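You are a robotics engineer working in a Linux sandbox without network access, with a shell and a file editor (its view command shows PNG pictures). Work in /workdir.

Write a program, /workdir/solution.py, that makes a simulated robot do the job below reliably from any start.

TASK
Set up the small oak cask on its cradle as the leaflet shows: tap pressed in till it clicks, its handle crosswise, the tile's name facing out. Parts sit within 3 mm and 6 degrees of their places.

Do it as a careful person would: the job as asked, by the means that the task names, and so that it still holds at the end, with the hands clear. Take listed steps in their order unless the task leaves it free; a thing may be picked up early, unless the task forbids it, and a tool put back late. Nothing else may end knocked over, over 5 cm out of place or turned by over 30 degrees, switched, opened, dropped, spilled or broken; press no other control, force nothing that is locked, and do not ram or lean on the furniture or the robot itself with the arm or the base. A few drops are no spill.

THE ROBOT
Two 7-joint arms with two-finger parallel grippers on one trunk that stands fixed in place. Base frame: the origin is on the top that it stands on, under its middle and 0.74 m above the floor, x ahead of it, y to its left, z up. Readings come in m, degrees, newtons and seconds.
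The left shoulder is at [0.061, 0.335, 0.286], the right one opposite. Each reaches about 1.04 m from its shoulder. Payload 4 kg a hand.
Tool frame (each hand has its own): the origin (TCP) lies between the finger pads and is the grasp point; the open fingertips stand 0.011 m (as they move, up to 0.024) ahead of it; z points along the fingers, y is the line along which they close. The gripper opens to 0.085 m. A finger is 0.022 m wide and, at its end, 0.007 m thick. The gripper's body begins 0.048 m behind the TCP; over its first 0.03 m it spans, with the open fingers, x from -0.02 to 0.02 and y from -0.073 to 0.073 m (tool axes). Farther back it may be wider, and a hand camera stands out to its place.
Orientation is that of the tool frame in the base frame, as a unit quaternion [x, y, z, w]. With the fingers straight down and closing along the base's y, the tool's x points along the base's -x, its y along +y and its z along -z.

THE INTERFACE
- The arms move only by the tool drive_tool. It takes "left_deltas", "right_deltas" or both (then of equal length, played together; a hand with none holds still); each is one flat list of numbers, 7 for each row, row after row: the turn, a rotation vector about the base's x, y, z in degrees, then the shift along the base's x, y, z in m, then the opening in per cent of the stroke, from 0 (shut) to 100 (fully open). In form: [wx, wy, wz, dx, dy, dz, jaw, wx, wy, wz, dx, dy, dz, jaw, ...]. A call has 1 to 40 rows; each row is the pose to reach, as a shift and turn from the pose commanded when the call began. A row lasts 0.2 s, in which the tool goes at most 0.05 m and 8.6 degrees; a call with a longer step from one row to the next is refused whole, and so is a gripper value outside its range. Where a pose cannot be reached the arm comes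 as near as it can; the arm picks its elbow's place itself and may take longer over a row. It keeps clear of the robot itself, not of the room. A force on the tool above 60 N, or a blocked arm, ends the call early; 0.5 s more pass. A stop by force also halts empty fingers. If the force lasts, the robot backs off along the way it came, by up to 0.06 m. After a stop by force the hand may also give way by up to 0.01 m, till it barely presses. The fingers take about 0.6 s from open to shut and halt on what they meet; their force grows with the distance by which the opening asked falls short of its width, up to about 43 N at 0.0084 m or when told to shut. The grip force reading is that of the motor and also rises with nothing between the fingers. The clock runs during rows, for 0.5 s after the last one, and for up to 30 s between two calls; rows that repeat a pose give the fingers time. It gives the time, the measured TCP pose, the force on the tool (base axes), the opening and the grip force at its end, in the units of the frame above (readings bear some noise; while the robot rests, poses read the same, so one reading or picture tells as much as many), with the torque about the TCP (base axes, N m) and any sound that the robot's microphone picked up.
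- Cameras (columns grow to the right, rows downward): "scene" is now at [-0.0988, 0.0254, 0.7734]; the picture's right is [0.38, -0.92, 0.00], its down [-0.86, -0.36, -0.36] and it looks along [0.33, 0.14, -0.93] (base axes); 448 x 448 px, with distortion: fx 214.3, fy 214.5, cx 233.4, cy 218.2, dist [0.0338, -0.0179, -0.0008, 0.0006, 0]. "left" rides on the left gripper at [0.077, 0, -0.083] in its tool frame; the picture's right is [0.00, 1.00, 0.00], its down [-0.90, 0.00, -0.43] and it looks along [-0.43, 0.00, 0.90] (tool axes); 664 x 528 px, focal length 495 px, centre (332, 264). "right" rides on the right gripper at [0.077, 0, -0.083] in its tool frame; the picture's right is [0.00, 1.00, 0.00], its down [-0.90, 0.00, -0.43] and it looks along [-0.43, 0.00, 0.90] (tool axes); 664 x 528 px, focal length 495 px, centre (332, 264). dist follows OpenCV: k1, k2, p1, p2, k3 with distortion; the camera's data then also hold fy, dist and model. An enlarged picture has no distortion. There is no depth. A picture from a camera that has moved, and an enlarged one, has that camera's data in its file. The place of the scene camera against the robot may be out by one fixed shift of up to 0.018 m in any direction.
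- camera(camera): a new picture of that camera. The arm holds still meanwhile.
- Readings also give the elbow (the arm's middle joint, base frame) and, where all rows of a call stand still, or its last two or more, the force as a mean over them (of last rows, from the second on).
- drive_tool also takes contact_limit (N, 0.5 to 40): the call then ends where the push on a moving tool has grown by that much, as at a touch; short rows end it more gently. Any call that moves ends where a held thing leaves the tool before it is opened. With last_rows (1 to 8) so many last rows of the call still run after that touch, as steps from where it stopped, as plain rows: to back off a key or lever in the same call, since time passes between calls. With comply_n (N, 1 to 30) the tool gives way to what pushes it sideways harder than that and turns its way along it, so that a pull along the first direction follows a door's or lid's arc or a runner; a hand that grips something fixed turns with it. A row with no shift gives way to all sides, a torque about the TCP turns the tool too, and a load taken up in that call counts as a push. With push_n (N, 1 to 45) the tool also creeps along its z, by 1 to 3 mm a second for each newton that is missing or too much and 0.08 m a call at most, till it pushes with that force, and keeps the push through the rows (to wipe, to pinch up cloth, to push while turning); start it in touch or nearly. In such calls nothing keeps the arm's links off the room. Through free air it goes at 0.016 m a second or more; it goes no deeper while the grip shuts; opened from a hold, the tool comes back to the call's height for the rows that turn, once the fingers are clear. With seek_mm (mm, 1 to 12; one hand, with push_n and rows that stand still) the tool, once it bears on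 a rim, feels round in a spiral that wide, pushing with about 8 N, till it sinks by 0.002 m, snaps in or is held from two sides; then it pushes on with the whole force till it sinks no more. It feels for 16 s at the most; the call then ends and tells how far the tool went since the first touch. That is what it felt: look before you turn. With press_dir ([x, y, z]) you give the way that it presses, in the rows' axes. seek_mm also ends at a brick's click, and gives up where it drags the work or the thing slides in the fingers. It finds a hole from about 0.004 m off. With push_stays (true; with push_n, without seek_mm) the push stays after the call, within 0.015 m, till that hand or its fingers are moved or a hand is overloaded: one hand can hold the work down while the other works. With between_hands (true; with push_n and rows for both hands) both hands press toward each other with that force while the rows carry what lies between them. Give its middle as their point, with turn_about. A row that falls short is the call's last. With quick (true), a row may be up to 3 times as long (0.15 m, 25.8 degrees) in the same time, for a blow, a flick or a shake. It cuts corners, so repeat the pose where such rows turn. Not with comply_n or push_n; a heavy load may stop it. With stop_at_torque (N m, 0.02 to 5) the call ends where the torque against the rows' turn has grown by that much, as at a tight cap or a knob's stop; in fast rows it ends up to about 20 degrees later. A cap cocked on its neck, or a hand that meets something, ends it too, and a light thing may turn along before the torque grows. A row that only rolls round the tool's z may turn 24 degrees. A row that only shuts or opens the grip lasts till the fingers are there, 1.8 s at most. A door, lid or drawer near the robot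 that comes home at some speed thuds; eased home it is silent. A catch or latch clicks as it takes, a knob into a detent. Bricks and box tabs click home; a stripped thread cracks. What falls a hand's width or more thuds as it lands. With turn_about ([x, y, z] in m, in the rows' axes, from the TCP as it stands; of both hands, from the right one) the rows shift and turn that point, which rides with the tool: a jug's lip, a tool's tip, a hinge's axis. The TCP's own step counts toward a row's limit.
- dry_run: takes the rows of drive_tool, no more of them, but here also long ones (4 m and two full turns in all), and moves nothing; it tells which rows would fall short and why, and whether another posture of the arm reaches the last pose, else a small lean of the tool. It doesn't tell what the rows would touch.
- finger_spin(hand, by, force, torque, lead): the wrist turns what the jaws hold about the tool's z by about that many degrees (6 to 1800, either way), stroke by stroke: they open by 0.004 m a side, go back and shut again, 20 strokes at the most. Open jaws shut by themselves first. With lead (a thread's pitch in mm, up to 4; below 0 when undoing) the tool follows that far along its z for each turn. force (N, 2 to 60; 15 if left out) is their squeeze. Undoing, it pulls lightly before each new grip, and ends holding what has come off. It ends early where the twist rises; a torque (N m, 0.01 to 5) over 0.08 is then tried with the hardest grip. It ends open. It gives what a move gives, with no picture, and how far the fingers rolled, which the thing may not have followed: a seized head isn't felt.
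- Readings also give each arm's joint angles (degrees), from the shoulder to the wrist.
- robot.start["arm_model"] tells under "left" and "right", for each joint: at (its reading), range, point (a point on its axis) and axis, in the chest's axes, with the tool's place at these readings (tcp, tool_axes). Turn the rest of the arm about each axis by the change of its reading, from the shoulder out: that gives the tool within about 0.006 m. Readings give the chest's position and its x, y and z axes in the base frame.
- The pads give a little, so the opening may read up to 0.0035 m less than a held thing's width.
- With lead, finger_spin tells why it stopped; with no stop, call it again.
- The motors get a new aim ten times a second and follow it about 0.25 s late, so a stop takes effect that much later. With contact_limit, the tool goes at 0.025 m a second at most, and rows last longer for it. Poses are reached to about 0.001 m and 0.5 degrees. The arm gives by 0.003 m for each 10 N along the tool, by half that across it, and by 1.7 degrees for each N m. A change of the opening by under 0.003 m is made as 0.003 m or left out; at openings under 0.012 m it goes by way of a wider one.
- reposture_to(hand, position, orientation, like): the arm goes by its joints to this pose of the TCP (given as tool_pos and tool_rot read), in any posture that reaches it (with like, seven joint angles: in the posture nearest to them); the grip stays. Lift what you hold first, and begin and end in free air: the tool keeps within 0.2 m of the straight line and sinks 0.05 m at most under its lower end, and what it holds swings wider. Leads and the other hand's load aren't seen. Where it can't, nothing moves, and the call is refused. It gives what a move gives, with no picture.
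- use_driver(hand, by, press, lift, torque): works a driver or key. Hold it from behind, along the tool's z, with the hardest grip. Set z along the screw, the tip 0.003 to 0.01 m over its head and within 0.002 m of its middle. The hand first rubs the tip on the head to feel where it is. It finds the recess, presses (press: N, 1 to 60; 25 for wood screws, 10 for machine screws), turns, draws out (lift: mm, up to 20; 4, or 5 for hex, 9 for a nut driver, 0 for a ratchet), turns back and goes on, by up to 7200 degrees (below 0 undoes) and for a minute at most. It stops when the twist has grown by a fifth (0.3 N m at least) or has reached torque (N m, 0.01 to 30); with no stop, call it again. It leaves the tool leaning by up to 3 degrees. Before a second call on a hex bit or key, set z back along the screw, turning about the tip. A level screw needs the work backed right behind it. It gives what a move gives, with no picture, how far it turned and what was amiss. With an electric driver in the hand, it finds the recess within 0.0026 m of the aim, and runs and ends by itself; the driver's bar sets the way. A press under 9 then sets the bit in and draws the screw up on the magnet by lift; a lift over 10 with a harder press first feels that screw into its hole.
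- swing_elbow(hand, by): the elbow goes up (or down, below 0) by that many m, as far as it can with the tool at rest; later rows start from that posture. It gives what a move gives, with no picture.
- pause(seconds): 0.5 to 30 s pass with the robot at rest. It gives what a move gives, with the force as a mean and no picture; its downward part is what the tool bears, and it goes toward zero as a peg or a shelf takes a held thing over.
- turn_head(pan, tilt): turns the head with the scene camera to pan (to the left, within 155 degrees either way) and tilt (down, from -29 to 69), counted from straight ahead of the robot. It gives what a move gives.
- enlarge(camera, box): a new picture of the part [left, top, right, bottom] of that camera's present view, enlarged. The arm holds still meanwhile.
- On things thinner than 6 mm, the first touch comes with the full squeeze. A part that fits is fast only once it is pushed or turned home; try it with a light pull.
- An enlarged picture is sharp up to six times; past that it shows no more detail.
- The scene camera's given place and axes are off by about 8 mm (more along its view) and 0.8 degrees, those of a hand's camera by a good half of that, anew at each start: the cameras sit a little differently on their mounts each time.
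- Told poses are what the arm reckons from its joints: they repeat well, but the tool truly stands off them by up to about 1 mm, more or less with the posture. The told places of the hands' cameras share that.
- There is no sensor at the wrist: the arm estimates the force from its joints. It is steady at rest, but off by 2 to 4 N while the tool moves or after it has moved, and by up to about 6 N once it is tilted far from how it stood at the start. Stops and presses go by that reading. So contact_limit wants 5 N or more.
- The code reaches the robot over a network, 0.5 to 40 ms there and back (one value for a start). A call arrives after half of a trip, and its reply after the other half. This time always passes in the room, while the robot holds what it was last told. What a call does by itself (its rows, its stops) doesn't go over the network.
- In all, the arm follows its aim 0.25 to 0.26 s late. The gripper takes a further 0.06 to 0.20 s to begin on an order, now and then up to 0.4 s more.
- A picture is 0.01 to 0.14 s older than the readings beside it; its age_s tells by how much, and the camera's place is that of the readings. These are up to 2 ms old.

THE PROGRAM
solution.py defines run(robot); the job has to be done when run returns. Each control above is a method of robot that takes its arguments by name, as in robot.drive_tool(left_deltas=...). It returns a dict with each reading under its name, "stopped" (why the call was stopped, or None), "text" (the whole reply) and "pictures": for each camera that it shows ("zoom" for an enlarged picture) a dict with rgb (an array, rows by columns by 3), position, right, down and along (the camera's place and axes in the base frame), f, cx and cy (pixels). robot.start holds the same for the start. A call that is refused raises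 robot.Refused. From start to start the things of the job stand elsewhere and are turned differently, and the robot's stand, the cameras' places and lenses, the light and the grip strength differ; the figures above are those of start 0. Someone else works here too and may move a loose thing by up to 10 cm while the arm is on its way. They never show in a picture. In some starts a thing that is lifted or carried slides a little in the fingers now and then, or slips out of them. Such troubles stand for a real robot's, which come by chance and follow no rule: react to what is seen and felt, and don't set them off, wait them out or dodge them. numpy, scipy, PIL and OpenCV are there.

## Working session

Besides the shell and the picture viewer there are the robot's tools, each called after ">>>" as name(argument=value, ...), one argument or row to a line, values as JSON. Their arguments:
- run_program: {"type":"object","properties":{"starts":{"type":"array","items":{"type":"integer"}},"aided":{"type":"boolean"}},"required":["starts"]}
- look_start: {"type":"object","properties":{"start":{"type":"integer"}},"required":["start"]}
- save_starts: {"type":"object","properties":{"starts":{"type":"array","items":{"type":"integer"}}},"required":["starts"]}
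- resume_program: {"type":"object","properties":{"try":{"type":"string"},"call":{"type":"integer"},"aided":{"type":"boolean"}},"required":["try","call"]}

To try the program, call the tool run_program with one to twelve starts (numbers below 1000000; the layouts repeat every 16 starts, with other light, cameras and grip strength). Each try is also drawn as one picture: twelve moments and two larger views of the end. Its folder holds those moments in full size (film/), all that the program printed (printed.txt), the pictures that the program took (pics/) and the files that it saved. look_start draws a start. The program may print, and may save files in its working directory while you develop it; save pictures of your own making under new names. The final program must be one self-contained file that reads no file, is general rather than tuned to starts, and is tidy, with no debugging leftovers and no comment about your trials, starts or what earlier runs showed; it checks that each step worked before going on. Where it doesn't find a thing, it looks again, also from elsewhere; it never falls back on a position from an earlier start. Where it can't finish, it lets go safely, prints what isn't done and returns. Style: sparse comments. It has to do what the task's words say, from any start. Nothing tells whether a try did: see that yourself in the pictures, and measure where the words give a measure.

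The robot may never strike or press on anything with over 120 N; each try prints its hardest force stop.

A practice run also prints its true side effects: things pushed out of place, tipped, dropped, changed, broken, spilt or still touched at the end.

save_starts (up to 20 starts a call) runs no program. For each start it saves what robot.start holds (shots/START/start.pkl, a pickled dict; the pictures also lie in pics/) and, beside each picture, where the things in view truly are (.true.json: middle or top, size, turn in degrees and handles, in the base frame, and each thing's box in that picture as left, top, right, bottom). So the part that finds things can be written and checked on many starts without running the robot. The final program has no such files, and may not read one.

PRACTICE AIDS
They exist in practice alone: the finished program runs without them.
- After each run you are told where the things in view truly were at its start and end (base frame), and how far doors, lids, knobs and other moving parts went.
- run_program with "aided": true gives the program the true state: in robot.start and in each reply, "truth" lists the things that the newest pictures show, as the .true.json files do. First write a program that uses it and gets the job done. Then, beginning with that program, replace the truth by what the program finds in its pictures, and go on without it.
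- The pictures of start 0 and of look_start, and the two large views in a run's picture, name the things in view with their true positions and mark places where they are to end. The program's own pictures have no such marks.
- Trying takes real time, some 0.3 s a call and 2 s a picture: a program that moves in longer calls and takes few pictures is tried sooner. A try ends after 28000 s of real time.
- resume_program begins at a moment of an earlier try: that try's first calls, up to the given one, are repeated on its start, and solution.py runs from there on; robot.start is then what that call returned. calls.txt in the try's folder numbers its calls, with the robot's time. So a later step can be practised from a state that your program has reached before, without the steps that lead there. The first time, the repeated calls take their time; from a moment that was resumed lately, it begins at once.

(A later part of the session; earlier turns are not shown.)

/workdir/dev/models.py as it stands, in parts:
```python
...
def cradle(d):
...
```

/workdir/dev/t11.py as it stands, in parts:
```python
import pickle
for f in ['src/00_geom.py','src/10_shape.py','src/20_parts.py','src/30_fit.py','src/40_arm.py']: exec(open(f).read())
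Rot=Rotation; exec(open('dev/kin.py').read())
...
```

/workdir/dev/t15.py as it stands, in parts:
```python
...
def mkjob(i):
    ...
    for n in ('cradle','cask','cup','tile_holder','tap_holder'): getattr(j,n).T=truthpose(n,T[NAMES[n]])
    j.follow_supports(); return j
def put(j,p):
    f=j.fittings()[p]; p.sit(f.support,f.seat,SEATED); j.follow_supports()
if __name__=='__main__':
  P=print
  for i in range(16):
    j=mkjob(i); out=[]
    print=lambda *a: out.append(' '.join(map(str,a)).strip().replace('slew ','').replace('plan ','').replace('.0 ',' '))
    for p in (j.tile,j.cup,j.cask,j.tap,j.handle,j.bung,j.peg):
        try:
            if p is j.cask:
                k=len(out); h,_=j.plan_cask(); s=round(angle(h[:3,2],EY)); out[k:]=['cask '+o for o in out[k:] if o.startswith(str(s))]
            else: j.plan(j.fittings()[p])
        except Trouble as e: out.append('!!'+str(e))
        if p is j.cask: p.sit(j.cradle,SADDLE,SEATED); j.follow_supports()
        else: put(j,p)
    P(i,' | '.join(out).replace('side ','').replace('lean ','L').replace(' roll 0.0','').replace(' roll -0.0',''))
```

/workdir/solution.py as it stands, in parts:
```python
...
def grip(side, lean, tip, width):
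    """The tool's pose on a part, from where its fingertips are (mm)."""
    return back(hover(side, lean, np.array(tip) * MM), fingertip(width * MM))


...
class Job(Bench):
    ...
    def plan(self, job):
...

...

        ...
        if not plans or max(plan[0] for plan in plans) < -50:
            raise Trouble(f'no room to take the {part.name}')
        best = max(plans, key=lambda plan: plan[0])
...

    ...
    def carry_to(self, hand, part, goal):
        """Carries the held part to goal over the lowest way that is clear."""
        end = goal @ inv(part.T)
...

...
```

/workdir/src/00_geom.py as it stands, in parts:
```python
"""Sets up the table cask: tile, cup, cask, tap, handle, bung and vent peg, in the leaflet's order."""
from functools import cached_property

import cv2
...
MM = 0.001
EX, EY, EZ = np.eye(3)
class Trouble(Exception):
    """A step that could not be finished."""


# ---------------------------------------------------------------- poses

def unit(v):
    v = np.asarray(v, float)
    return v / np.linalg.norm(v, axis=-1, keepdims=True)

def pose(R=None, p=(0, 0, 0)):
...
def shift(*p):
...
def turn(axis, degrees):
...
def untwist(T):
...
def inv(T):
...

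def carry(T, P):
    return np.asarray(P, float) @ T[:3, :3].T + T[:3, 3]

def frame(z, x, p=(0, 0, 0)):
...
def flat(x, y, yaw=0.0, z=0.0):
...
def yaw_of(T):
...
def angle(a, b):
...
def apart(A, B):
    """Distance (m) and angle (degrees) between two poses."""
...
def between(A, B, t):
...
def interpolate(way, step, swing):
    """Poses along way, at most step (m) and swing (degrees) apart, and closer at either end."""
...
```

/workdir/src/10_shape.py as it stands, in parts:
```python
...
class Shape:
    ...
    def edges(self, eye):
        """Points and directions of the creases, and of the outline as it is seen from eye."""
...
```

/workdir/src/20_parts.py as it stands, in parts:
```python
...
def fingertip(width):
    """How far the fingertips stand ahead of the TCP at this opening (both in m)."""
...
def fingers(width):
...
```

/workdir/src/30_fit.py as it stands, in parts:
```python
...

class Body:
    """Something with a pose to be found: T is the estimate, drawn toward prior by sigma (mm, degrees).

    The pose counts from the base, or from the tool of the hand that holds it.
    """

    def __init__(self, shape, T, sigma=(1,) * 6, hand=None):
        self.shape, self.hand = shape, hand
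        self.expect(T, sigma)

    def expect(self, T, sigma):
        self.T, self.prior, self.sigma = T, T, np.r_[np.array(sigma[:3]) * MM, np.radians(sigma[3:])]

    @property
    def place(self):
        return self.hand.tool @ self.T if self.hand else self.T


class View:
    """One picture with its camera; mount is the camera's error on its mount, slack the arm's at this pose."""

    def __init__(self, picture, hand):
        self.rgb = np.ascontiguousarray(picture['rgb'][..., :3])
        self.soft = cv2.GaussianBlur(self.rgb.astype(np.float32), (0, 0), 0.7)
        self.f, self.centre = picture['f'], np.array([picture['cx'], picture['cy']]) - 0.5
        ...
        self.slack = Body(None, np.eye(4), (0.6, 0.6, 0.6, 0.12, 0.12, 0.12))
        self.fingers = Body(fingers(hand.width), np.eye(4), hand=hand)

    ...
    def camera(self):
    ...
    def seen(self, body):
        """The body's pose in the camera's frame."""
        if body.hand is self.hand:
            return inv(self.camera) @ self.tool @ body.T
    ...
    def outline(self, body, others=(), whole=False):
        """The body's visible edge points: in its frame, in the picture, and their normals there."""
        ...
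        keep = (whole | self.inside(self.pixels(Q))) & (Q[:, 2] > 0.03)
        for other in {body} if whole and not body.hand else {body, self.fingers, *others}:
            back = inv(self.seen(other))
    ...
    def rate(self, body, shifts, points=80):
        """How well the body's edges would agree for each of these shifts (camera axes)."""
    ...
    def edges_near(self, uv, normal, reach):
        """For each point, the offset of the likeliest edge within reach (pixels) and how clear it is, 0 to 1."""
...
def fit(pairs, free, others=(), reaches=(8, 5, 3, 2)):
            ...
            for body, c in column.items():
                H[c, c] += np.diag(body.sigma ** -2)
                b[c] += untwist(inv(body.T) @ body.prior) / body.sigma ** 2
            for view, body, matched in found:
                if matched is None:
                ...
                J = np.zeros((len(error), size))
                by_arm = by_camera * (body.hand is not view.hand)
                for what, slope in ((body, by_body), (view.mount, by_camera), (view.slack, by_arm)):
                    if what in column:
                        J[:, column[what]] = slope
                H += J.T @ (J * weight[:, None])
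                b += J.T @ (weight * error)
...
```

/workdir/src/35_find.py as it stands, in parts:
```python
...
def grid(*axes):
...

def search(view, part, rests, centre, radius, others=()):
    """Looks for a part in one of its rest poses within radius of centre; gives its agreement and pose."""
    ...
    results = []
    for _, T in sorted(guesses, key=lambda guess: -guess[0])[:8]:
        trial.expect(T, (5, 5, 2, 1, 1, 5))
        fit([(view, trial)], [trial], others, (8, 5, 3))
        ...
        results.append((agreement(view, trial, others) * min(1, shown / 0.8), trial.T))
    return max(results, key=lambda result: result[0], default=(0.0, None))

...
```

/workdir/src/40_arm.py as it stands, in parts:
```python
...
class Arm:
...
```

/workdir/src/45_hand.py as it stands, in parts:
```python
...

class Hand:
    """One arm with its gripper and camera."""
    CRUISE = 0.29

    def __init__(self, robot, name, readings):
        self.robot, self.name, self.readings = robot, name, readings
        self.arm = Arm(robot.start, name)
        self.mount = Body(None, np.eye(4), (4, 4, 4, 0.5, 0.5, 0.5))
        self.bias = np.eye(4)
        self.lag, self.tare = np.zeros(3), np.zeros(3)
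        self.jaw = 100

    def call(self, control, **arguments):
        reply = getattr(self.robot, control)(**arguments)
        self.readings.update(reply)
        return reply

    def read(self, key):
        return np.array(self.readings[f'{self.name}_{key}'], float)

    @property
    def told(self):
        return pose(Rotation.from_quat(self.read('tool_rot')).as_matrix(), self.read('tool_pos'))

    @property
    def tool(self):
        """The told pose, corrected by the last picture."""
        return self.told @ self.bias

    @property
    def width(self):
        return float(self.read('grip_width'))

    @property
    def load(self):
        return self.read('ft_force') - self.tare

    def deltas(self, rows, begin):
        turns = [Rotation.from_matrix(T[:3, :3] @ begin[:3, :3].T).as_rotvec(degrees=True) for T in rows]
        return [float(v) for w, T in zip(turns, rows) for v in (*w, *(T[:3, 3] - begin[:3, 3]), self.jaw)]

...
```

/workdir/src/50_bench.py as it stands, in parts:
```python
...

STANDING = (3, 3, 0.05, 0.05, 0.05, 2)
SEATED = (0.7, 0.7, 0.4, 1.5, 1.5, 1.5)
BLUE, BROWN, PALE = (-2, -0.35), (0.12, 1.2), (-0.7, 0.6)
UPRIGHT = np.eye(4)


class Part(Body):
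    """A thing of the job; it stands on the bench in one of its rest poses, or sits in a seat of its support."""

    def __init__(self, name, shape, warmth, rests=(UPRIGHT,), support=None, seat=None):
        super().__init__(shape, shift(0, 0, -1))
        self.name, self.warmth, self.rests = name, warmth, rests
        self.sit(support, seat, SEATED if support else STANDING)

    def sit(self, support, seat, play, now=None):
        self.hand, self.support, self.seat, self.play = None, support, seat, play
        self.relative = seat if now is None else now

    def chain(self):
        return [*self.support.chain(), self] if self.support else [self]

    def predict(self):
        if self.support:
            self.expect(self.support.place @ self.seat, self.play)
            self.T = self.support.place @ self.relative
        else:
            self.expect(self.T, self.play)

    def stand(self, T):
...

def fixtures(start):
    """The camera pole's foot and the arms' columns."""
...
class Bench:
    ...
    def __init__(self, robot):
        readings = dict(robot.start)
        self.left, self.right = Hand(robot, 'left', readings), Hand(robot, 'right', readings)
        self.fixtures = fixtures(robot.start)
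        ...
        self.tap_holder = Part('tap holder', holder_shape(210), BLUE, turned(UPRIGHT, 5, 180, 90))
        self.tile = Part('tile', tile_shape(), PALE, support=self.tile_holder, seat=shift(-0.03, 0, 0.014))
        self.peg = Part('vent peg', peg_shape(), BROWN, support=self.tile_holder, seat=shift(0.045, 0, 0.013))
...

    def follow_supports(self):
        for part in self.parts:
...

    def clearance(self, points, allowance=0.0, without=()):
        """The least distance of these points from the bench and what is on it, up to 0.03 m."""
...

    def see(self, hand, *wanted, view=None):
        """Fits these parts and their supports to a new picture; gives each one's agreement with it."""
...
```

View /workdir/dev/m.png

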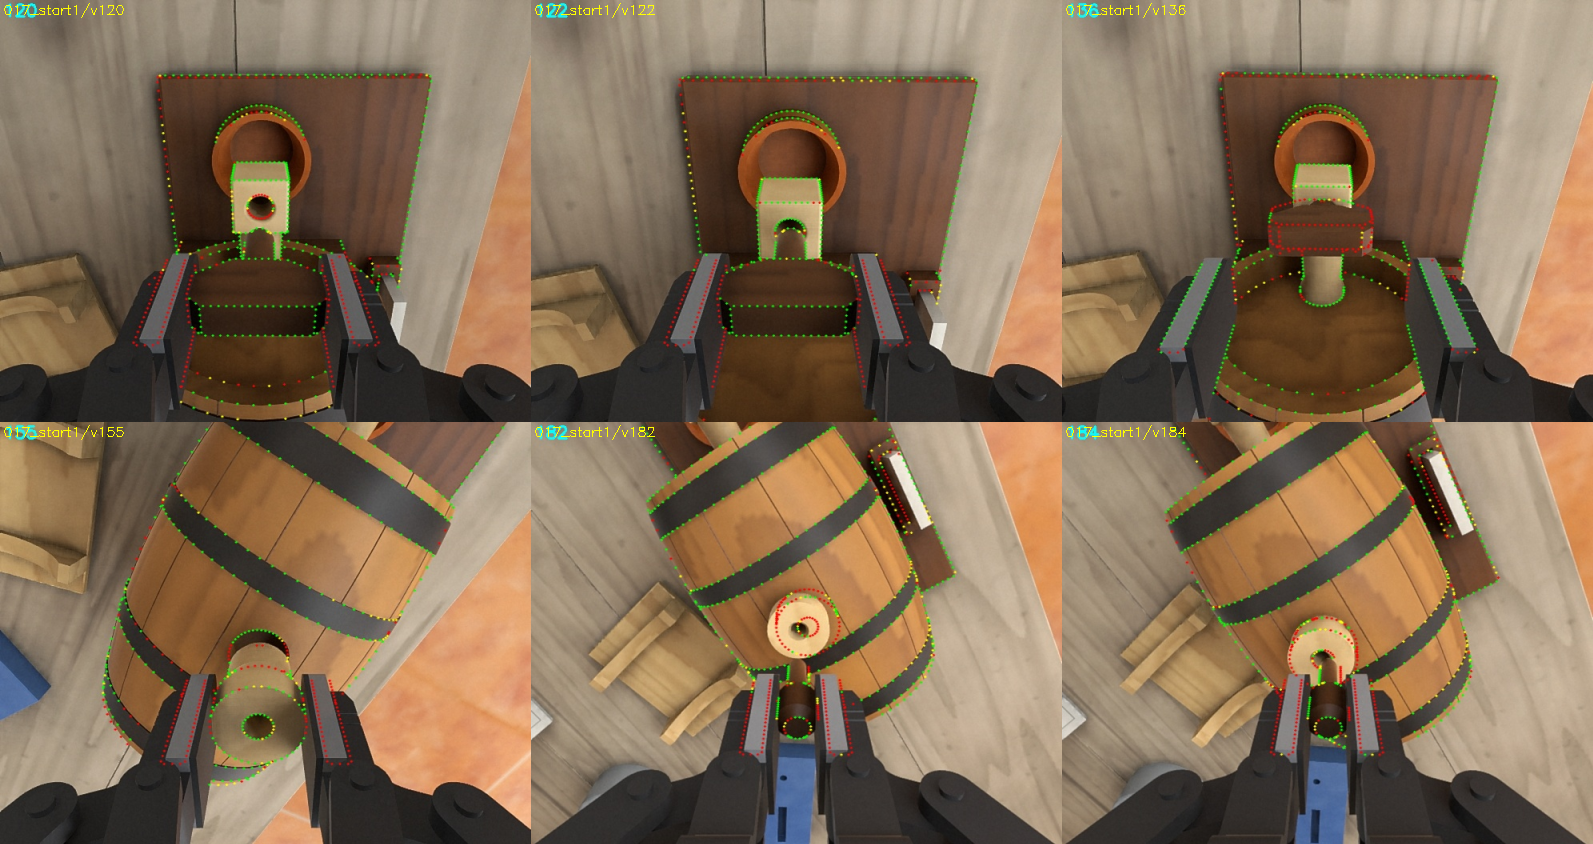

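```bash
cd /workdir && cp -r src dev/src_v1 && python3 - <<'E'
s=open('src/00_geom.py').read()
s=s.replace('''def carry(T, P):''','''def adjoint(T):
    R = T[:3, :3]
    return np.block([[R, np.cross(T[:3, 3], R.T).T], [0 * R, R]])


def carry(T, P):''')
open('src/00_geom.py','w').write(s)

s=open('src/30_fit.py').read()
a=s.index('class Body:'); b=s.index('class View:')
s=s[:a]+'''class Body:
    """Something with a pose to be found: T is the estimate, drawn toward prior by sigma (mm, degrees).

    All three count in the frame of its parent: another body, a hand, or None for the base.
    """

    def __init__(self, shape, T, sigma=(1,) * 6, parent=None):
        self.shape = shape
        self.expect(parent, T, sigma)

    def expect(self, parent, T, sigma):
        self.parent, self.T, self.prior = parent, T, T
        self.sigma = np.r_[np.array(sigma[:3]) * MM, np.radians(sigma[3:])]

    @property
    def place(self):
        return self.parent.place @ self.T if self.parent else self.T

    @property
    def chain(self):
        return [*self.parent.chain, self] if isinstance(self.parent, Body) else [self]


'''+s[b:]
s=s.replace("Body(fingers(hand.width), np.eye(4), hand=hand)","Body(fingers(hand.width), np.eye(4), parent=hand)")
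s=s.replace("if body.hand is self.hand:","if body.parent is self.hand:")
s=s.replace("for other in {body} if whole and not body.hand else {body, self.fingers, *others}:","for other in {body} if whole and body.parent is not self.hand else {body, self.fingers, *others}:")
s=s.replace('''                H[c, c] += np.diag(body.sigma ** -2)
                b[c] += untwist(inv(body.T) @ body.prior) / body.sigma ** 2
''','''                root = np.kron(np.eye(2), body.T[:3, :3]) / body.sigma[:, None]
                H[c, c] += root.T @ root
                b[c] += root.T @ root @ untwist(inv(body.T) @ body.prior)
''')
s=s.replace('''                by_arm = by_camera * (body.hand is not view.hand)
                for what, slope in ((body, by_body), (view.mount, by_camera), (view.slack, by_arm)):
                    if what in column:
                        J[:, column[what]] = slope
''','''                slopes = {link: by_body @ adjoint(inv(body.place) @ link.place) for link in body.chain}
                slopes.update({view.mount: by_camera, view.slack: by_camera * (body.parent is not view.hand)})
                for what in slopes.keys() & column.keys():
                    J[:, column[what]] = slopes[what]
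''')
open('src/30_fit.py','w').write(s)

s=open('src/35_find.py').read()
s=s.replace("trial.expect(T, (5, 5, 2, 1, 1, 5))","trial.expect(None, T, (5, 5, 2, 1, 1, 5))")
s=s.replace('''def search(view''','''def lock_on(view, body, others):
    """Fits one body from where it is expected, else from the best start nearby; gives its agreement."""
    def settle(T, reaches):
        body.T = T
        fit([(view, body)], [body], others, reaches)
        return agreement(view, body, others), body.T

    expected = body.T
    best = settle(expected, (8, 5, 3))
    if best[0] < 0.8:
        steps = np.arange(-0.012, 0.012, 0.003 * max(view.seen(body)[2, 3], 0.1))
        shifts, guesses = grid(steps, steps, [0]), []
        for tilt in (0, -7, 7, -14, 14) if body.parent is view.hand else (0,):
            body.T = turn(EY, tilt) @ expected
            rating = view.rate(body, shifts)
            guesses.append((rating.max(), body.T @ shift(shifts[rating.argmax()] @ view.seen(body)[:3, :3])))
        for _, T in sorted(guesses, key=itemgetter(0))[-2:]:
            score, T = settle(T, (5, 3, 3))
            if score > best[0] + 0.12:
                best = score, T
    body.T = best[1]
    return best[0]


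def search(view''')
s=s.replace("key=lambda guess: -guess[0])[:8]","key=itemgetter(0))[-8:]").replace("key=lambda result: result[0]","key=itemgetter(0)")
open('src/35_find.py','w').write(s)
s=open('src/00_geom.py').read()
s=s.replace("from functools import cached_property\n","from dataclasses import dataclass\nfrom functools import cached_property\nfrom operator import itemgetter\n")
open('src/00_geom.py','w').write(s)

s=open('src/45_hand.py').read()
a=s.index('class Hand:')
s=s[:a]+'''class Hand:
    """One arm with its gripper and camera."""
    CRUISE = 0.29

    def __init__(self, robot, name, readings):
        self.robot, self.name, self.readings = robot, name, readings
        self.arm = Arm(robot.start, name)
        self.mount = Body(None, np.eye(4), (4, 4, 4, 0.5, 0.5, 0.5))
        self.bias = np.eye(4)
        self.lag, self.tare = np.zeros(3), np.zeros(3)
        self.jaw = 100

    def call(self, control, **arguments):
        reply = getattr(self.robot, control)(**arguments)
        self.readings.update(reply)
        self.readings['sounds'] += [line for line in reply['text'].splitlines() if line.startswith('heard')]
        return reply

    def read(self, key):
        return np.array(self.readings[f'{self.name}_{key}'], float)

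    @property
    def told(self):
        return pose(Rotation.from_quat(self.read('tool_rot')).as_matrix(), self.read('tool_pos'))

    @property
    def place(self):
        """The tool's told pose, corrected by the last picture."""
        return self.told @ self.bias

    @property
    def width(self):
        return float(self.read('grip_width'))

    @property
    def load(self):
        return self.read('ft_force') - self.tare

    def zero(self):
        self.tare = self.read('ft_force')

    def deltas(self, rows, begin):
        turns = [Rotation.from_matrix(T[:3, :3] @ begin[:3, :3].T).as_rotvec(degrees=True) for T in rows]
        return [float(v) for w, T in zip(turns, rows) for v in (*w, *(T[:3, 3] - begin[:3, 3]), self.jaw)]

    def drive(self, rows, begin, **how):
        return self.call('drive_tool', **{f'{self.name}_deltas': self.deltas(rows, begin)}, **how)

    def reach(self, *way, step=0.035, swing=7.0, opening=None, **how):
        """Drives the tool straight from pose to pose; tells whether it got there."""
        if opening is not None:
            self.jaw = float(np.clip(opening / 0.085 * 100, 0, 100))
        begin = shift(self.lag) @ self.place
        rows = interpolate([begin, *way], step, swing)
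        rows.append(rows[-1])
        self.lag = np.zeros(3)
        for i in range(0, len(rows), 40):
            if self.drive(rows[i:i + 40], begin, **how)['stopped']:
                return False
            begin = rows[i:i + 40][-1]
        distance, degrees = apart(self.place, begin)
        if distance < 0.002:
            self.lag = (begin - self.place)[:3, 3] / 2
        return distance < 0.008 and degrees < 4

    def move(self, *way, **how):
        if not self.reach(*way, **how):
            raise Trouble(f'the {self.name} hand was stopped on its way')

    def open(self, opening):
        self.jaw = float(np.clip(opening / 0.085 * 100, 0, 100))
        self.drive([np.eye(4)] * 3, np.eye(4))

    def rise(self):
        """Goes up to cruising height, drawing in where the arm is stretched."""
        if self.place[2, 3] < self.CRUISE - 0.02:
            top = above(self.place, self.CRUISE - self.place[2, 3])
            wrist = back(top, self.arm.reach)[:3, 3] - self.arm.shoulder
            excess = max(0, np.linalg.norm(wrist) - 0.66)
            self.reach(between(self.place, top, 0.3), shift(-1.2 * excess * unit(wrist * [1, 1, 0])) @ top)

    def travel(self, path):
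        """Goes over everything to the first pose of path, in a posture that can follow the rest."""
        over = above(path[0], max(0, self.CRUISE - path[0][2, 3]))
        posture, _ = self.arm.follow([over, *path])
        self.rise()
        self.bias, self.lag = np.eye(4), np.zeros(3)
        try:
            self.call('reposture_to', hand=self.name, position=over[:3, 3].tolist(), like=posture.tolist(),
                      orientation=Rotation.from_matrix(over[:3, :3]).as_quat().tolist())
        except self.robot.Refused:
            self.move(over)
        if apart(self.place, path[0])[0] > 0.003:
            self.move(path[0])

    def look(self):
        return View(self.call('camera', camera=self.name)['pictures'][self.name], self)


def bear(loads):
    """Shifts the hands' aims together, so that each comes nearer to bearing its load (N, base axes)."""
    rows = {}
    for hand, load in loads.items():
        offset = np.clip((hand.load - load) * 0.5, -9, 9) * MM
        rows[f'{hand.name}_deltas'] = hand.deltas([shift(t * offset) for t in (0.3, 0.7, 1, 1)], np.eye(4))
        hand.lag = np.zeros(3)
    next(iter(loads)).call('drive_tool', **rows)
'''
open('src/45_hand.py','w').write(s)

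s=open('src/50_bench.py').read()
a=s.index('STANDING ='); b=s.index('def fixtures')
s=s[:a]+'''STANDING = (3, 3, 0.05, 0.05, 0.05, 2)
SEATED = (0.7, 0.7, 0.4, 1.5, 1.5, 1.5)
LOOSE = (1.5, 1.5, 2, 3, 3, 3)
HELD = (0.5, 0.3, 0.5, 1, 1.5, 1)
BLUE, BROWN, PALE = (-2, -0.35), (0.12, 1.2), (-0.7, 0.6)
UPRIGHT = np.eye(4)
UNSEEN = shift(0, 0, -1)


class Part(Body):
    """A thing of the job: it lies on the bench in one of its rest poses, sits in a seat of its parent, or is held."""

    def __init__(self, name, shape, warmth, rests=(UPRIGHT,), parent=None, seat=UNSEEN):
        super().__init__(shape, seat, SEATED if parent else STANDING, parent)
        self.name, self.warmth, self.rests = name, warmth, rests

    def sit(self, parent, seat, sigma):
        now = inv(parent.place) @ self.place
        self.expect(parent, seat, sigma)
        self.T = now

    def stand(self, T):
        """Takes T, put square on the bench, as its pose."""
        rest = min(self.rests, key=lambda rest: apart(pose(rest[:3, :3]), pose(T[:3, :3]))[1])
        self.expect(None, flat(T[0, 3], T[1, 3], yaw_of(T @ inv(rest))) @ rest, STANDING)


'''+s[b:]
s=s.replace("readings = dict(robot.start)\n        self.left, self.right = Hand(robot, 'left', readings), Hand(robot, 'right', readings)",
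"self.readings = dict(robot.start, sounds=[])\n        self.left, self.right = Hand(robot, 'left', self.readings), Hand(robot, 'right', self.readings)")
s=s.replace("support=self.","parent=self.")
a=s.index('    def follow_supports'); b=s.index('    def clearance')
s=s[:a]+s[b:]
a=s.index('    def see(')
s=s[:a]+'''    def study(self, view, *wanted):
        """Fits these parts, and what they sit on, to a picture; gives each one's agreement with it."""
        parts = list(dict.fromkeys(link for part in wanted for link in part.chain))
        shown = []
        for part in parts:
            before = part.T
            if part is part.chain[0]:
                part.prior = before
            if lock_on(view, part, self.parts) > 0.45:
                shown.append(part)
            else:
                part.T = before
        fit([(view, part) for part in shown], [*parts, view.slack], self.parts, (3, 2, 2))
        view.hand.bias = inv(view.hand.told) @ view.tool
        return {part: agreement(view, part, self.parts) for part in parts}

    def see(self, hand, *wanted):
        """Takes a picture in which all of these parts have to show about where they are expected."""
        scores = self.study(hand.look(), *wanted)
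        for part in wanted:
            if scores[part] < 0.45:
                raise Missing(part)

    def discover(self, view, part, centre, radius):
        score, T = search(view, part, part.rests, centre, radius)
        if score > 0.68:
            part.stand(T)
        return score > 0.68

    def survey(self, hand, wanted, viewpoints):
        """Finds each wanted part about the middle of its area, and with the same pictures the camera's mount."""
        views, missing = [], dict(wanted)
        for viewpoint in viewpoints:
            hand.travel([gaze(*viewpoint)])
            views.append(hand.look())
            if len(views) == 1:
                seat_camera(views[0])
            missing = {part: area for part, area in missing.items() if not self.discover(views[-1], part, *area)}
            if not missing and len(views) > 2:
                break
        else:
            raise Trouble(f'found no {" or ".join(part.name for part in missing)}')
        pairs = [(view, part) for view in views for part in wanted]
        fit(pairs, [*wanted, *(view.slack for view in views)], self.parts, (8, 5))
        pairs = [pair for pair in pairs if agreement(*pair, self.parts) > 0.5] + [(view, view.fingers) for view in views]
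        fit(pairs, [hand.mount, *wanted, *(view.slack for view in views)], self.parts, (4, 3, 2, 2))

    def viewpoints(self, hand, target, distance, sides, slants):
        """Those poses looking at target that the arm can take in free air."""
        poses = [gaze(target, distance, side, slant) for slant in slants for side in sides]
        return [T for T in poses if hand.arm.follow([T])[1] > -5 and self.room_for(T, 0.085) > 0.025]

    def find_again(self, hand, part):
        """Looks from several sides for a part that is not where it was."""
        last = part.place[:3, 3] * [1, 1, 0]
        for viewpoint in self.viewpoints(hand, last, 0.42, (0, 70, -70), (0, 20)):
            hand.travel([viewpoint])
            view = hand.look()
            if self.study(view, part)[part] > 0.7 or self.discover(view, part, last, 0.16):
                return self.study(view, part)
        raise Trouble(f'lost the {part.name}')
'''
open('src/50_bench.py','w').write(s)
s=open('src/00_geom.py').read()
s=s.replace('''could not be finished."""
''','''could not be finished."""


class Missing(Trouble):
    def __init__(self, part):
        super().__init__(f'the {part.name} is not where it was expected')
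        self.part = part
''')
open('src/00_geom.py','w').write(s)
E
cat > src/60_job.py <<'E'


# ---------------------------------------------------------------- how each part is held and where it goes

def grip(side, lean, tip, width):
    """The tool's pose on a part, from where its fingertips are (mm)."""
    return back(hover(side, lean, np.array(tip) * MM), fingertip(width * MM))


@dataclass
class Grip:
    hold: np.ndarray
    width: float
    cost: float
    spare: float = 0.02

    @property
    def opening(self):
        return min(self.width + self.spare, 0.085)


def grips(sides, leans, tip, width):
    return [Grip(grip(side, lean, tip, width), width * MM, abs(lean - leans[0]) / 4) for side in sides for lean in leans]


@dataclass
class Fitting:
    """A part goes into seat on its support, from depth (m) along out, and is pressed at butt (mm) with force (N)."""
    part: Part
    hand: Hand
    grips: list
    support: Part
    seat: np.ndarray
    depth: float
    turns: tuple = (0,)
    butt: tuple = (0, 0, 0)
    force: float = 0
    out: tuple = (0, 0, 1)
    steady: bool = False
    clicks: bool = False
    grip: Grip = None

    def goal(self, height=0.0):
        return self.support.place @ self.seat @ shift(height * np.array(self.out))

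    @property
    def proud(self):
        return (inv(self.goal()) @ self.part.place)[:3, 3] @ self.out

    def thumb(self, hold):
        """The pose on the part of shut fingers that press on its butt, turned as they are in hold."""
        corner = 0.007 * np.clip(-5 * hold[:3, 0] @ self.out, -1, 1) * hold[:3, 0]
        return back(pose(hold[:3, :3], np.array(self.butt) * MM - corner), fingertip(0))


ROUND = tuple(range(0, 360, 30))
LEANS = (0, -15, 15, -30, 30)
SADDLE = shift(0, 0, 0.1183)
SADDLED = (0.4, 3, 0.3, 0.3, 2, 0.3)
SAG = shift(0, -0.072, 0.05) @ turn(EX, -11.7) @ shift(0, 0.074, -0.049)
HOLD_DOWN = 44


def tap_grips():
    on_block = grips((180,), (20, 15, 25, 10, 30), (0, 0, -7), 23.8) + grips((0,), (-30, -35, -40, -45), (3, 0, -6), 23.8)
    on_shank = [Grip(turn(EX, roll) @ grip(180, lean, (26 + 0.3 * lean, 0, abs(roll) / 3 - 9), 19), 0.0195, 10 + abs(roll) / 2, 0.01)
                for roll in (-15, -11, -7, 7, 11, 15) for lean in (10, 15, 20)]
    return on_block + on_shank


# ---------------------------------------------------------------- the job

class Job(Bench):
    def __init__(self, robot):
        super().__init__(robot)
        self.home = {self.left: hover(30, 0, (0.36, 0.64, 0.3)), self.right: hover(30, 0, (0.4, -0.25, 0.3))}
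        self.held_down = False
        self.fittings = {job.part: job for job in (
            Fitting(self.tile, self.right, grips((0, 180), LEANS, (0, 0, 21), 8.2),
                    self.cradle, flat(0.088, 0, 90, 0.014), 0.01),
            Fitting(self.cup, self.right, grips(ROUND, LEANS[:3], (0, 0, 12), 55.5),
                    self.cradle, shift(0, 0.1163, 0.012), 0.004, ROUND),
            Fitting(self.tap, self.left, tap_grips(), self.cask, flat(0, 0.1165, -90, -0.0265), 0.018,
                    butt=(-13, 0, -3), force=52, out=(-1, 0, 0), steady=True, clicks=True),
            Fitting(self.handle, self.left, grips((0, 180), LEANS, (0, 0, 26), 38),
                    self.tap, shift(0, 0, -0.0063), 0.0177, (0, 180), (0, 0, 44), 16, steady=True),
            Fitting(self.bung, self.left, grips(ROUND, LEANS, (0, 0, 22), 27.2),
                    self.cask, shift(0, 0, 0.046), 0.016, ROUND, (0, 0, 34), 28),
            Fitting(self.peg, self.right, grips(ROUND, LEANS, (0, 0, 24), 12.7),
                    self.bung, shift(0, 0, 0.016), 0.018, ROUND, (0, 0, 40), 16))}

    def other(self, hand):
        return self.right if hand is self.left else self.left

    def park(self, hand):
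        if hand is self.right:
            self.let_up()
        if apart(hand.place, self.home[hand])[0] > 0.02:
            hand.travel([self.home[hand]])

    def look_round(self):
        def over(x, y):
            return np.array([x, y, 0])

        self.survey(self.left, {self.tap_holder: (over(0.28, 0.52), 0.26)},
                    [(over(0.27, 0.49), 0.52, 0), (over(0.27, 0.47), 0.44, -70, 15), (over(0.27, 0.47), 0.36, 70, 20),
                     (over(0.33, 0.68), 0.5, 40), (over(0.35, 0.33), 0.5, -40)])
        self.park(self.left)
        self.survey(self.right, {self.cradle: (over(0.3, 0.17), 0.2), self.cask: (over(0.11, 0.16), 0.16),
                                 self.cup: (over(0.3, -0.08), 0.25), self.tile_holder: (over(0.16, -0.1), 0.22)},
                    [(over(0.24, 0.17), 0.52, 90), (over(0.25, -0.03), 0.54, 30), (over(0.25, 0.12), 0.42, -10, 20),
                     (over(0.25, -0.15), 0.5, 90), (over(0.36, 0.05), 0.55, 0)])

    # ------------------------------------------------------------ small parts

    def plan(self, job):
        """Picks the grip and the turn in the seat that leave most room for gripper, camera and arm; gives the path."""
        part, rooms, plans = job.part, {}, []

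        def room(tool, opening):
            key = np.round(tool, 4).tobytes()
            if key not in rooms:
                rooms[key] = min(self.room_for(tool, opening, (part,)) / MM, 14)
                rooms[key] -= 10 * (not self.in_sight(back(tool, 0.03), carry(tool, 0.01 * EZ), (part,)))
            return rooms[key]

        for option in job.grips:
            for yaw in job.turns:
                goal = job.goal() @ turn(EZ, yaw)
                start, end = part.place @ option.hold, goal @ option.hold
                least = min(room(start, option.opening), room(end, option.opening))
                if least > 0:
                    entry = goal @ shift((job.depth + 0.025) * np.array(job.out))
                    path = [back(start, 0.05), start, above(start, 0.1), above(between(start, end, 0.5), 0.08),
                            entry @ option.hold, end, back(end, 0.04), goal @ job.thumb(option.hold)]
                    worth = job.hand.arm.follow(path)[1]
                    plans.append((least + worth - option.cost - apart(start, end)[1] / 30, option, yaw, path))
        score, job.grip, yaw, path = max(plans, key=itemgetter(0), default=(-100, None, 0, None))
        if score < -50:
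            raise Trouble(f'no room to take the {part.name}')
        job.seat = job.seat @ turn(EZ, yaw)
        return path

    def take(self, job):
        part, hand = job.part, job.hand
        hand.travel(self.plan(job))
        self.see(hand, part)
        hand.move(back(part.place @ job.grip.hold, 0.035), opening=job.grip.opening)
        hand.move(part.place @ job.grip.hold, step=0.006)
        self.see(hand, part)
        hand.open(0)
        if abs(hand.width - job.grip.width) > 0.003:
            raise Trouble(f'missed the {part.name}')
        T = inv(hand.place) @ part.place
        centred = shift(0, -carry(T, job.grip.hold[:3, 3])[1], 0) @ T
        part.expect(hand, centred, HELD)
        hand.move(above(hand.place, 0.025), step=0.006)

    def carry_to(self, hand, part, goal):
        """Carries the held part to goal over the lowest way that is clear."""
        end = goal @ inv(part.T)
        load = carry(part.T, part.shape.edges(EX + EY + EZ)[0])
        for height in np.arange(max(hand.place[2, 3], end[2, 3]) + 0.01, 0.4, 0.02):
            way = [above(T, height - T[2, 3]) for T in (hand.place, end)]
            if all(min(self.room_for(T, hand.width, (part,)), self.clearance(carry(T, load), 0, (part,))) > 0.018
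                   for T in interpolate(way, 0.025, 10)):
                break
        hand.move(*way, end, step=0.025, swing=5)

    def set_in(self, job):
        part, hand = job.part, job.hand

        def tool_at(height):
            return job.goal(height) @ inv(part.T)

        self.carry_to(hand, part, job.goal(job.depth + 0.025))
        self.see(hand, job.support, part)
        hand.move(tool_at(job.depth + 0.006), step=0.008)
        self.see(hand, job.support, part)
        hand.move(tool_at(job.depth + 0.002), step=0.003)
        hand.zero()
        out = job.goal()[:3, :3] @ job.out
        hand.reach(tool_at(job.depth - 0.005), step=0.002)
        if job.proud > job.depth - 0.002 and hand.load @ out > 4:
            hand.drive([np.eye(4)] * 3, np.eye(4), push_n=8, seek_mm=3, press_dir=(-out).tolist())
        if job.proud < job.depth - 0.002:
            hand.reach(tool_at(-0.001), step=0.003)
        if job.proud > job.depth / 2:
            hand.reach(tool_at(job.depth + 0.01), step=0.004)
            raise Trouble(f'the {part.name} did not go in')
        part.sit(job.support, job.seat, LOOSE)
        hand.open(job.grip.opening - job.grip.spare / 3)
        hand.move(back(hand.place, 0.04), step=0.012)
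        self.see(hand, part)

    def press_home(self, job):
        """Presses the part in with shut fingers; one that clicks, till it does."""
        hand, heard = job.hand, len(self.readings['sounds'])
        out = job.goal()[:3, :3] @ job.out
        thumb = job.goal(max(job.proud, 0)) @ job.thumb(job.grip.hold)
        lifted = shift(0.007 * out) @ thumb
        hand.move(back(lifted, 0.03), step=0.012, opening=0)
        hand.move(lifted, step=0.008)
        hand.zero()
        hand.reach(thumb, step=0.003)

        def press(force):
            backing = {self.right: HOLD_DOWN * EZ - job.clicks * np.clip(force - 12, 0, 26) * out}
            bear({hand: force * out, **(backing if job.steady else {})})

        def clicked():
            return any('snap' in sound or 'click' in sound for sound in self.readings['sounds'][heard:])

        for force in np.arange(10, job.force + 1, 6):
            press(force)
            if clicked():
                break
        for _ in range(4):
            press(0)
            if hand.load @ out < 5:
                break
        hand.reach(lifted, back(lifted, 0.03), step=0.008)
        if job.clicks and not clicked():
            raise Trouble(f'the {job.part.name} did not click')
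        hand.open(job.grip.opening)
        self.see(hand, job.part)

    def fit_part(self, part):
        job = self.fittings[part]
        if not job.steady:
            self.park(self.other(job.hand))
        if part.parent is not job.support:
            if part.parent is not job.hand:
                self.take(job)
            if job.steady:
                self.hold_down()
            self.set_in(job)
        if job.force:
            if job.steady:
                self.hold_down()
            self.press_home(job)
        distance, degrees = apart(part.T, job.seat)
        if distance > 0.003 or degrees > 5:
            raise Trouble(f'the {part.name} does not sit right')
        part.sit(job.support, job.seat, SEATED)

E
cat > src/65_cask.py <<'E'
    # ------------------------------------------------------------ the cask

    def plan_cask(self):
        """Picks how far the fingers on the rim are slewed to the front; gives their pose on the cask and the path."""
        plans = []
        for slew in range(10, 56, 5):
            a = np.radians(slew)
            tip = np.array([-slew ** 2 / 270, -71.9 - 6.3 * np.sin(a) + 4.7 * np.cos(a), 49.3]) * MM
            ahead = np.array([-np.sin(a), np.cos(a), 0])
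            hold = back(frame(ahead, np.cross(ahead, EZ), tip), fingertip(0.01))
            start, end = self.cask.place @ hold, self.cradle.T @ SADDLE @ inv(SAG) @ hold
            near = back(start, 0.025)
            via = pose((turn(EZ, 20) @ near)[:3, :3], near[:3, 3] + [0.03, 0, 0.075])
            path = [above(self.cradle.T @ SADDLE @ hold, 0.125), via, near, start,
                    above(start, 0.03), above(self.cask.place @ inv(SAG) @ hold, 0.1), above(end, 0.05), end]
            room = min(self.room_for(T, 0.024, (self.cask,)) for T in (near, start, end)) / MM
            worth = self.right.arm.follow(path)[1]
            plans.append((2 * min(room, 8) - 100 * (room < 0) + min(worth, 5) - slew / 3, hold, path))
        score, hold, path = max(plans, key=itemgetter(0))
        if score < -60:
            raise Trouble('no room to take the cask')
        return hold, path

    def take_cask(self):
        """Pinches the top of the rim at the blind end, since the belly is too wide for the jaws."""
        hand, cask = self.right, self.cask
        hold, path = self.plan_cask()
        hand.travel(path)
        self.left.travel([gaze(carry(self.cradle.T, (0, 0.04, 0.11)), 0.34, 65, 45)])
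        hand.move(path[1], opening=0.024)
        self.see(hand, cask)
        hand.move(back(cask.place @ hold, 0.025))
        self.see(hand, cask)
        hand.move(cask.place @ hold, step=0.004, contact_limit=10)
        self.see(hand, cask)
        hand.open(0)
        if abs(hand.width - 0.01) > 0.003:
            raise Trouble('missed the cask')
        cask.expect(hand, inv(hand.place) @ cask.place @ SAG, (3, 3, 3, 3, 2, 3))
        hand.move(above(hand.place, 0.03), step=0.005)

    def seat_cask(self):
        hand, cask = self.right, self.cask

        def tool_at(height):
            return above(self.cradle.T @ SADDLE, height) @ inv(cask.T)

        if cask.parent is not hand:
            self.take_cask()
        level = flat(*cask.place[:2, 3], yaw_of(cask.place), 0.175) @ inv(cask.T)
        hand.move(level, tool_at(0.056), tool_at(0.035), step=0.015, swing=3)
        self.see(self.left, self.cradle, cask)
        hand.move(tool_at(0.008), step=0.006, swing=2)
        self.see(self.left, self.cradle, cask)
        hand.move(tool_at(0.003), step=0.003)
        hand.reach(tool_at(-0.004), step=0.002)
        cask.sit(self.cradle, SADDLE, (1, 3, 2, 2, 3, 2))
        hand.open(0.024)
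        hand.move(shift(-0.03 * cask.place[:3, 1]) @ hand.place, step=0.006)
        self.see(self.left, cask)
        error = untwist(inv(SADDLE) @ cask.T)
        if np.abs(error[[0, 2]]).max() > 0.002 or abs(error[1]) > 0.006 or apart(cask.T, SADDLE)[1] > 3.5:
            raise Trouble('the cask does not sit right')
        cask.sit(self.cradle, SADDLE, SADDLED)

    def hold_down(self):
        """Bears on the cask with open fingers, so that it neither slides nor tips under the other hand."""
        hand, astride = self.right, grip(-90, 10, (0, -32, 51.3), 64)
        if not self.held_down:
            hand.open(0.064)
            hand.travel([back(self.cask.place @ astride, 0.06), self.cask.place @ astride])
            self.see(hand, self.cask)
            hand.move(above(self.cask.place @ astride, 0.008), step=0.012)
            hand.zero()
            self.held_down = True
            hand.reach(above(self.cask.place @ astride, -0.003), step=0.003)
        for _ in range(8):
            if np.linalg.norm(hand.load - HOLD_DOWN * EZ) < 5:
                return
            bear({hand: HOLD_DOWN * EZ})
        if hand.load[2] < HOLD_DOWN - 10:
            raise Trouble('could not hold the cask down')

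    def let_up(self):
        while self.held_down:
            before = self.right.load[2]
            bear({self.right: -5 * EZ})
            self.held_down = 5 < self.right.load[2] < before

    def inspect(self, *parts):
        """Looks at the cradle from the front, where shifts along the cask show best."""
        self.park(self.right)
        self.left.open(0.085)
        self.left.travel([gaze(carry(self.cradle.T, (0, 0.03, 0.1)), 0.33, 10, 42)])
        self.see(self.left, self.cradle, *parts)

    def centre_cask(self):
        """Pushes the cask along its saddles, by the top of a rim, till it lies in their middle."""
        hand = self.left
        for _ in range(4):
            self.inspect(self.cask)
            offset = self.cask.T[1, 3]
            if abs(offset) < 0.0012:
                return
            end = np.sign(offset)
            touch = self.cradle.T @ SADDLE @ grip(90 * end, 0, (0, 91 * end, 41), 0)
            clear = shift(self.cradle.T[:3, 1] * (offset + 0.005 * end)) @ touch
            hand.open(0)
            hand.travel([above(clear, 0.04), touch])
            self.see(hand, self.cask)
            touch = self.cask.place @ grip(90 * end, 0, (0, 91 * end, 41), 0)
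            hand.move(shift(self.cradle.T[:3, 1] * 0.005 * end) @ touch, step=0.01)
            hand.reach(shift(-self.cradle.T[:3, 1] * offset) @ touch, step=0.001)
            hand.move(clear, step=0.003)
        if abs(offset) > 0.003:
            raise Trouble('the cask is off the middle of the cradle')
E
cat > dev/hook.py <<'E'


import pickle
np.set_printoptions(precision=2,suppress=True,linewidth=200)
TRUTH={}
_call=Hand.call
_n=[0]
def vec(T):
    v=untwist(T); return np.r_[v[:3]*1e3,np.degrees(v[3:])]
_log=open('log.txt','w')
_print=print
def log(*a):
    _print(*a,file=_log,flush=True)
def print(*a,**k):
    log('PRINT',*a); _print(*a)
def _logged(self,control,**a):
    try: r=_call(self,control,**a)
    except self.robot.Refused as e:
        log('REFUSED',control,self.name,e); raise
    for t in r.get('truth') or []: TRUTH[t['name']]=t
    _n[0]+=1
    if control in('camera','enlarge'):
        p=dict(next(iter(r['pictures'].values()))); p.update(hand=self.name,width=self.width,told=self.told,truth=dict(TRUTH),joints=self.read('joint angles'))
        p['rgb']=cv2.imencode('.png',p['rgb'])[1]
        pickle.dump(p,open(f'p{_n[0]:03d}.pkl','wb'))
    else:
        extra=[l for l in r['text'].split('\n') if not l.startswith(('time','left_','right_','chest','head pan','left joints','right joints','stopped'))]
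        both=len([k for k in a if 'deltas' in k])>1
        log(f'  {_n[0]}',control[:5],self.name[0],np.round(self.told[:3,3]*1e3,1),*([np.round(np.array(r['right_tool_pos'])*1e3,1)] if both else []),'F',r['left_ft_force'],r['right_ft_force'],'w',round(self.width*1e3,1),'J',np.round(self.read('joint angles')).astype(int),('STOP '+r['stopped'][:150]) if r['stopped'] else '',' | '.join(extra)[:300])
    return r
Hand.call=_logged
def _state(j):
    return {p.name:dict(T=p.T,prior=p.prior,sigma=p.sigma,parent=p.parent and p.parent.name) for p in j.parts}
_study=Bench.study
def _seen(self,v,*w):
    old={p:p.place for p in self.parts}; before=_state(self); bias=v.hand.bias
    s=_study(self,v,*w)
    log(f'{_n[0]} see',v.hand.name[0],'slack',vec(v.slack.T))
    for p,a in s.items():
        log(f'      {p.name} {a:.2f} moved',vec(inv(old[p])@p.place),('inhand '+str(vec(p.T)[:3])) if isinstance(p.parent,Hand) else ('seat '+str(vec(inv(p.prior)@p.T))) if p.parent else '')
    im=v.rgb[...,::-1].copy()
    for b in s:
        P,uv,n=v.outline(b,self.parts)
        if len(uv)==0: continue
        off,cl=v.edges_near(uv,n,3)
        for q,o,c in zip(uv,off,cl):
            cv2.circle(im,tuple(np.round(q*16).astype(int)),14,(0,255,0) if abs(o)<0.7 and c>0.1 else (0,255,255) if abs(o)<1.3 and c>.1 else (0,0,255),-1,cv2.LINE_AA,4)
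    cv2.imwrite(f'v{_n[0]:03d}.jpg',im)
    pickle.dump(dict(mount=v.hand.mount.T,slack=v.slack.T,before=before,after=_state(self),wanted=[p.name for p in w],told={h.name:(h.told,h.bias) for h in (self.left,self.right)}),open(f's{_n[0]:03d}.pkl','wb'))
    return s
Bench.study=_seen
def _wrap(name):
    f=getattr(Job,name)
    def g(self,*a,**k):
        what=a[0] if a else None
        tag=getattr(getattr(what,'part',what),'name','')
        log('==',name,tag,_n[0])
        if name in('fit_part','seat_cask','centre_cask'): checkpoint(self,f'{_n[0]:03d}')
        try: r=f(self,*a,**k)
        except Trouble as e:
            log('!! TROUBLE in',name,e); raise
        if name=='plan':
            h=what.grip.hold; log('   plan: side',yaw_of(r[1]).round(),yaw_of(r[5]).round(),'lean',angle(h[:3,2],-EZ).round(),'roll',np.degrees(np.arcsin(h[2,1])).round())
        if name=='plan_cask': log('   slew',round(angle(r[0][:3,2],EY)))
        return r
    setattr(Job,name,g)
for _name in ('plan','plan_cask','take','set_in','press_home','fit_part','take_cask','seat_cask','hold_down','centre_cask','inspect','find_again','recover'):
    if hasattr(Job,_name): _wrap(_name)

def checkpoint(j,tag):
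    st=dict(n=_n[0],readings={k:v for k,v in j.readings.items() if k not in('pictures',)},parts=_state(j),held=j.held_down,
      fittings={p.name:(f.seat,f.grip and vars(f.grip)) for p,f in j.fittings.items()},
      hands={h.name:dict(mount=h.mount.T,bias=h.bias,lag=h.lag,tare=h.tare,jaw=h.jaw) for h in (j.left,j.right)})
    pickle.dump(st,open(f'c{tag}.pkl','wb'))
def restore(robot,path):
    st=pickle.load(open(path,'rb'))
    class R:
        def __getattr__(s,k): return getattr(robot,k)
    r=R(); r.start={**st['readings'],**robot.start}
    j=Job(r); _n[0]=st['n']; by={p.name:p for p in (*j.parts,j.left,j.right)}; j.held_down=st['held']
    for p in j.parts:
        d=st['parts'][p.name]
        for k in('T','prior','sigma'): setattr(p,k,d[k])
        p.parent=d['parent'] and by[d['parent']]
    for p,f in j.fittings.items():
        f.seat,g=st['fittings'][p.name]; f.grip=g and Grip(**g)
    for h in (j.left,j.right):
        d=st['hands'][h.name]; h.mount.T=d['mount']; h.bias=d['bias']; h.lag=d['lag']; h.tare=d['tare']; h.jaw=d['jaw']
    return j
E
cat > dev/e11.py <<'E'

def run(robot):
    j=Job(robot)
    try:
        j.look_round()
        log(vec(j.left.mount.T),vec(j.right.mount.T))
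        j.fit_part(j.tile); j.fit_part(j.cup); j.seat_cask(); j.fit_part(j.tap); j.fit_part(j.handle); j.centre_cask()
        j.fit_part(j.bung); j.fit_part(j.peg); j.inspect(*j.fittings); j.park(j.left)
    except Trouble as e:
        print('TROUBLE',_n[0],e)
        for h in (j.left,j.right): h.look()
E
python3 dev/build.py dev/hook.py dev/e11.py
python3 - <<'E'
s=open('dev/t15.py').read()
s=s[:s.index("    j.follow_supports(); return j")]+'''    return j
def put(j,p):
    f=j.fittings[p]; p.expect(f.support,f.seat,SEATED)
if __name__=='__main__':
  for i in range(16):
    j=mkjob(i); out=[]
    for p in (j.tile,j.cup,j.cask,j.tap,j.handle,j.bung,j.peg):
        try:
            if p is j.cask:
                h,path=j.plan_cask(); out.append(f'cask {round(angle(h[:3,2],EY))} room {min(j.room_for(T,0.024,(p,)) for T in (path[2],path[3],path[-1]))*1e3:.0f} w {j.right.arm.follow(path)[1]:.0f}')
            else:
                f=j.fittings[p]; r=j.plan(f); h=f.grip.hold
                out.append(f"{p.name[-4:]} {yaw_of(r[1]):.0f}>{yaw_of(r[5]):.0f} L{angle(h[:3,2],-EZ):.0f} R{np.degrees(np.arcsin(h[2,1])):.0f} m{min(j.room_for(T,f.grip.opening,(p,)) for T in (r[1],r[5]))*1e3:.0f} w{f.hand.arm.follow(r)[1]:.0f}".replace(' R0','').replace(' R-0','').replace(' L0',''))
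        except Trouble as e: out.append('!!'+str(e))
        if p is j.cask: p.expect(j.cradle,SADDLE,SEATED)
        else: put(j,p)
    print(i,' | '.join(out))
'''
open('dev/t15.py','w').write(s)
E
time python3 dev/t15.py
```

```text
0 tile 103>90 m16 w3 | cup 65>60 L15 m21 w15 | cask 40 room 8 w 6 | tap 112>95 L25 R-15 m3 w9 | !!no room to take the handle | bung 47>60 L15 m18 w15 |  peg 103>90 m16 w15
1 tile 58>90 L15 m5 w14 | cup 62>60 m23 w15 | cask 10 room 16 w 10 | tap 110>90 L20 m14 w15 | ndle 110>90 m16 w15 | bung 110>120 m20 w15 |  peg 58>60 m16 w15
2 tile 127>90 m16 w15 | cup -98>-90 m20 w15 | cask 10 room 18 w 11 | tap 111>90 L20 m14 w15 | ndle 111>90 m16 w15 | bung 111>120 m20 w15 |  peg 7>-0 m16 w15
3 tile 73>90 m16 w15 | cup 111>120 m23 w15 | cask 10 room 13 w 4 | tap -84>-90 L30 m13 w12 | ndle 96>90 L15 m22 w13 | bung 66>60 L15 m18 w15 |  peg 103>90 m16 w15
4 tile 76>90 L15 m5 w15 | cup 127>120 m17 w15 | cask 15 room 23 w 10 | tap -73>-90 L30 m13 w6 | ndle 107>90 m16 w10 | bung 107>120 m20 w15 |  peg 76>90 m16 w15
5 tile -79>-90 m16 w8 | cup 98>90 m22 w15 | cask 35 room 9 w 10 | tap -61>-90 L35 m11 w-2 | ndle 119>90 L30 m19 w3 | bung 29>30 L15 m16 w15 |  peg 101>90 m16 w15
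6 tile 114>90 L15 m5 w11 | cup 128>120 m23 w15 | cask 25 room 18 w 6 | tap 61>90 L15 m15 w1 | ndle 61>90 L15 m22 w6 | bung 61>60 m20 w15 |  peg 84>90 L15 m14 w15
7 tile -92>-90 m16 w11 | cup 69>60 m23 w15 | cask 15 room 8 w 9 | tap -53>-90 L45 m2 w-0 | !!no room to take the handle | bung 67>60 L15 m18 w15 |  peg 118>120 m16 w15
8 tile 74>90 L30 m4 w15 | cup 106>120 m23 w15 | cask 15 room 5 w 2 | tap 132>94 L21 R-15 m0 w11 | ndle 128>90 L15 m1 w8 | bung 38>30 L15 m16 w15 |  peg 104>90 L15 m14 w15
9 tile 86>90 L15 m5 w15 | cup -53>-60 m20 w15 | cask 30 room 11 w 4 | tap 115>90 L15 m15 w1 | ndle 115>90 m16 w14 | bung -95>-90 m21 w15 |  peg 116>120 m16 w15
10 tile 110>90 L30 m4 w7 | cup 103>90 m26 w15 | cask 10 room 18 w 8 | tap -55>-90 L40 m6 w-2 | ndle -55>90 L15 m22 w4 | bung 35>30 L15 m16 w15 |  peg 80>90 L15 m14 w15
11 tile 96>90 m16 w10 | cup 96>90 m19 w12 | cask 30 room 22 w 4 | tap -71>-90 L30 m13 w14 | ndle 109>90 m16 w9 | bung 109>120 m20 w15 |  peg 156>150 m16 w15
12 tile -65>-90 L15 m5 w9 | cup 124>120 m23 w15 | cask 30 room 18 w 10 | tap 59>90 L15 m15 w1 | ndle 59>90 m16 w9 | bung 59>60 m20 w15 |  peg 85>90 L15 m14 w15
13 tile 67>90 L15 m5 w15 | cup 102>90 m26 w15 | cask 30 room 12 w 8 | tap 95>90 L15 m15 w1 | ndle 95>90 m16 w3 | bung 95>90 m21 w12 |  peg 67>60 m15 w15
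14 tile 84>90 L15 m5 w15 | cup -63>-60 m20 w15 | cask 50 room 13 w 5 | tap -69>-90 L30 m13 w-0 | ndle 111>90 L15 m22 w6 | bung 51>60 L15 m18 w15 |  peg 144>150 m16 w15
15 tile 95>90 m16 w11 | cup 67>60 m19 w12 | cask 55 room 7 w 3 | tap -110>-90 L30 m13 w12 | ndle 70>90 m16 w9 | bung 70>60 m20 w15 |  peg 155>150 m16 w15
real	1m4.915s
user	1m4.621s
sys	0m0.117s
```

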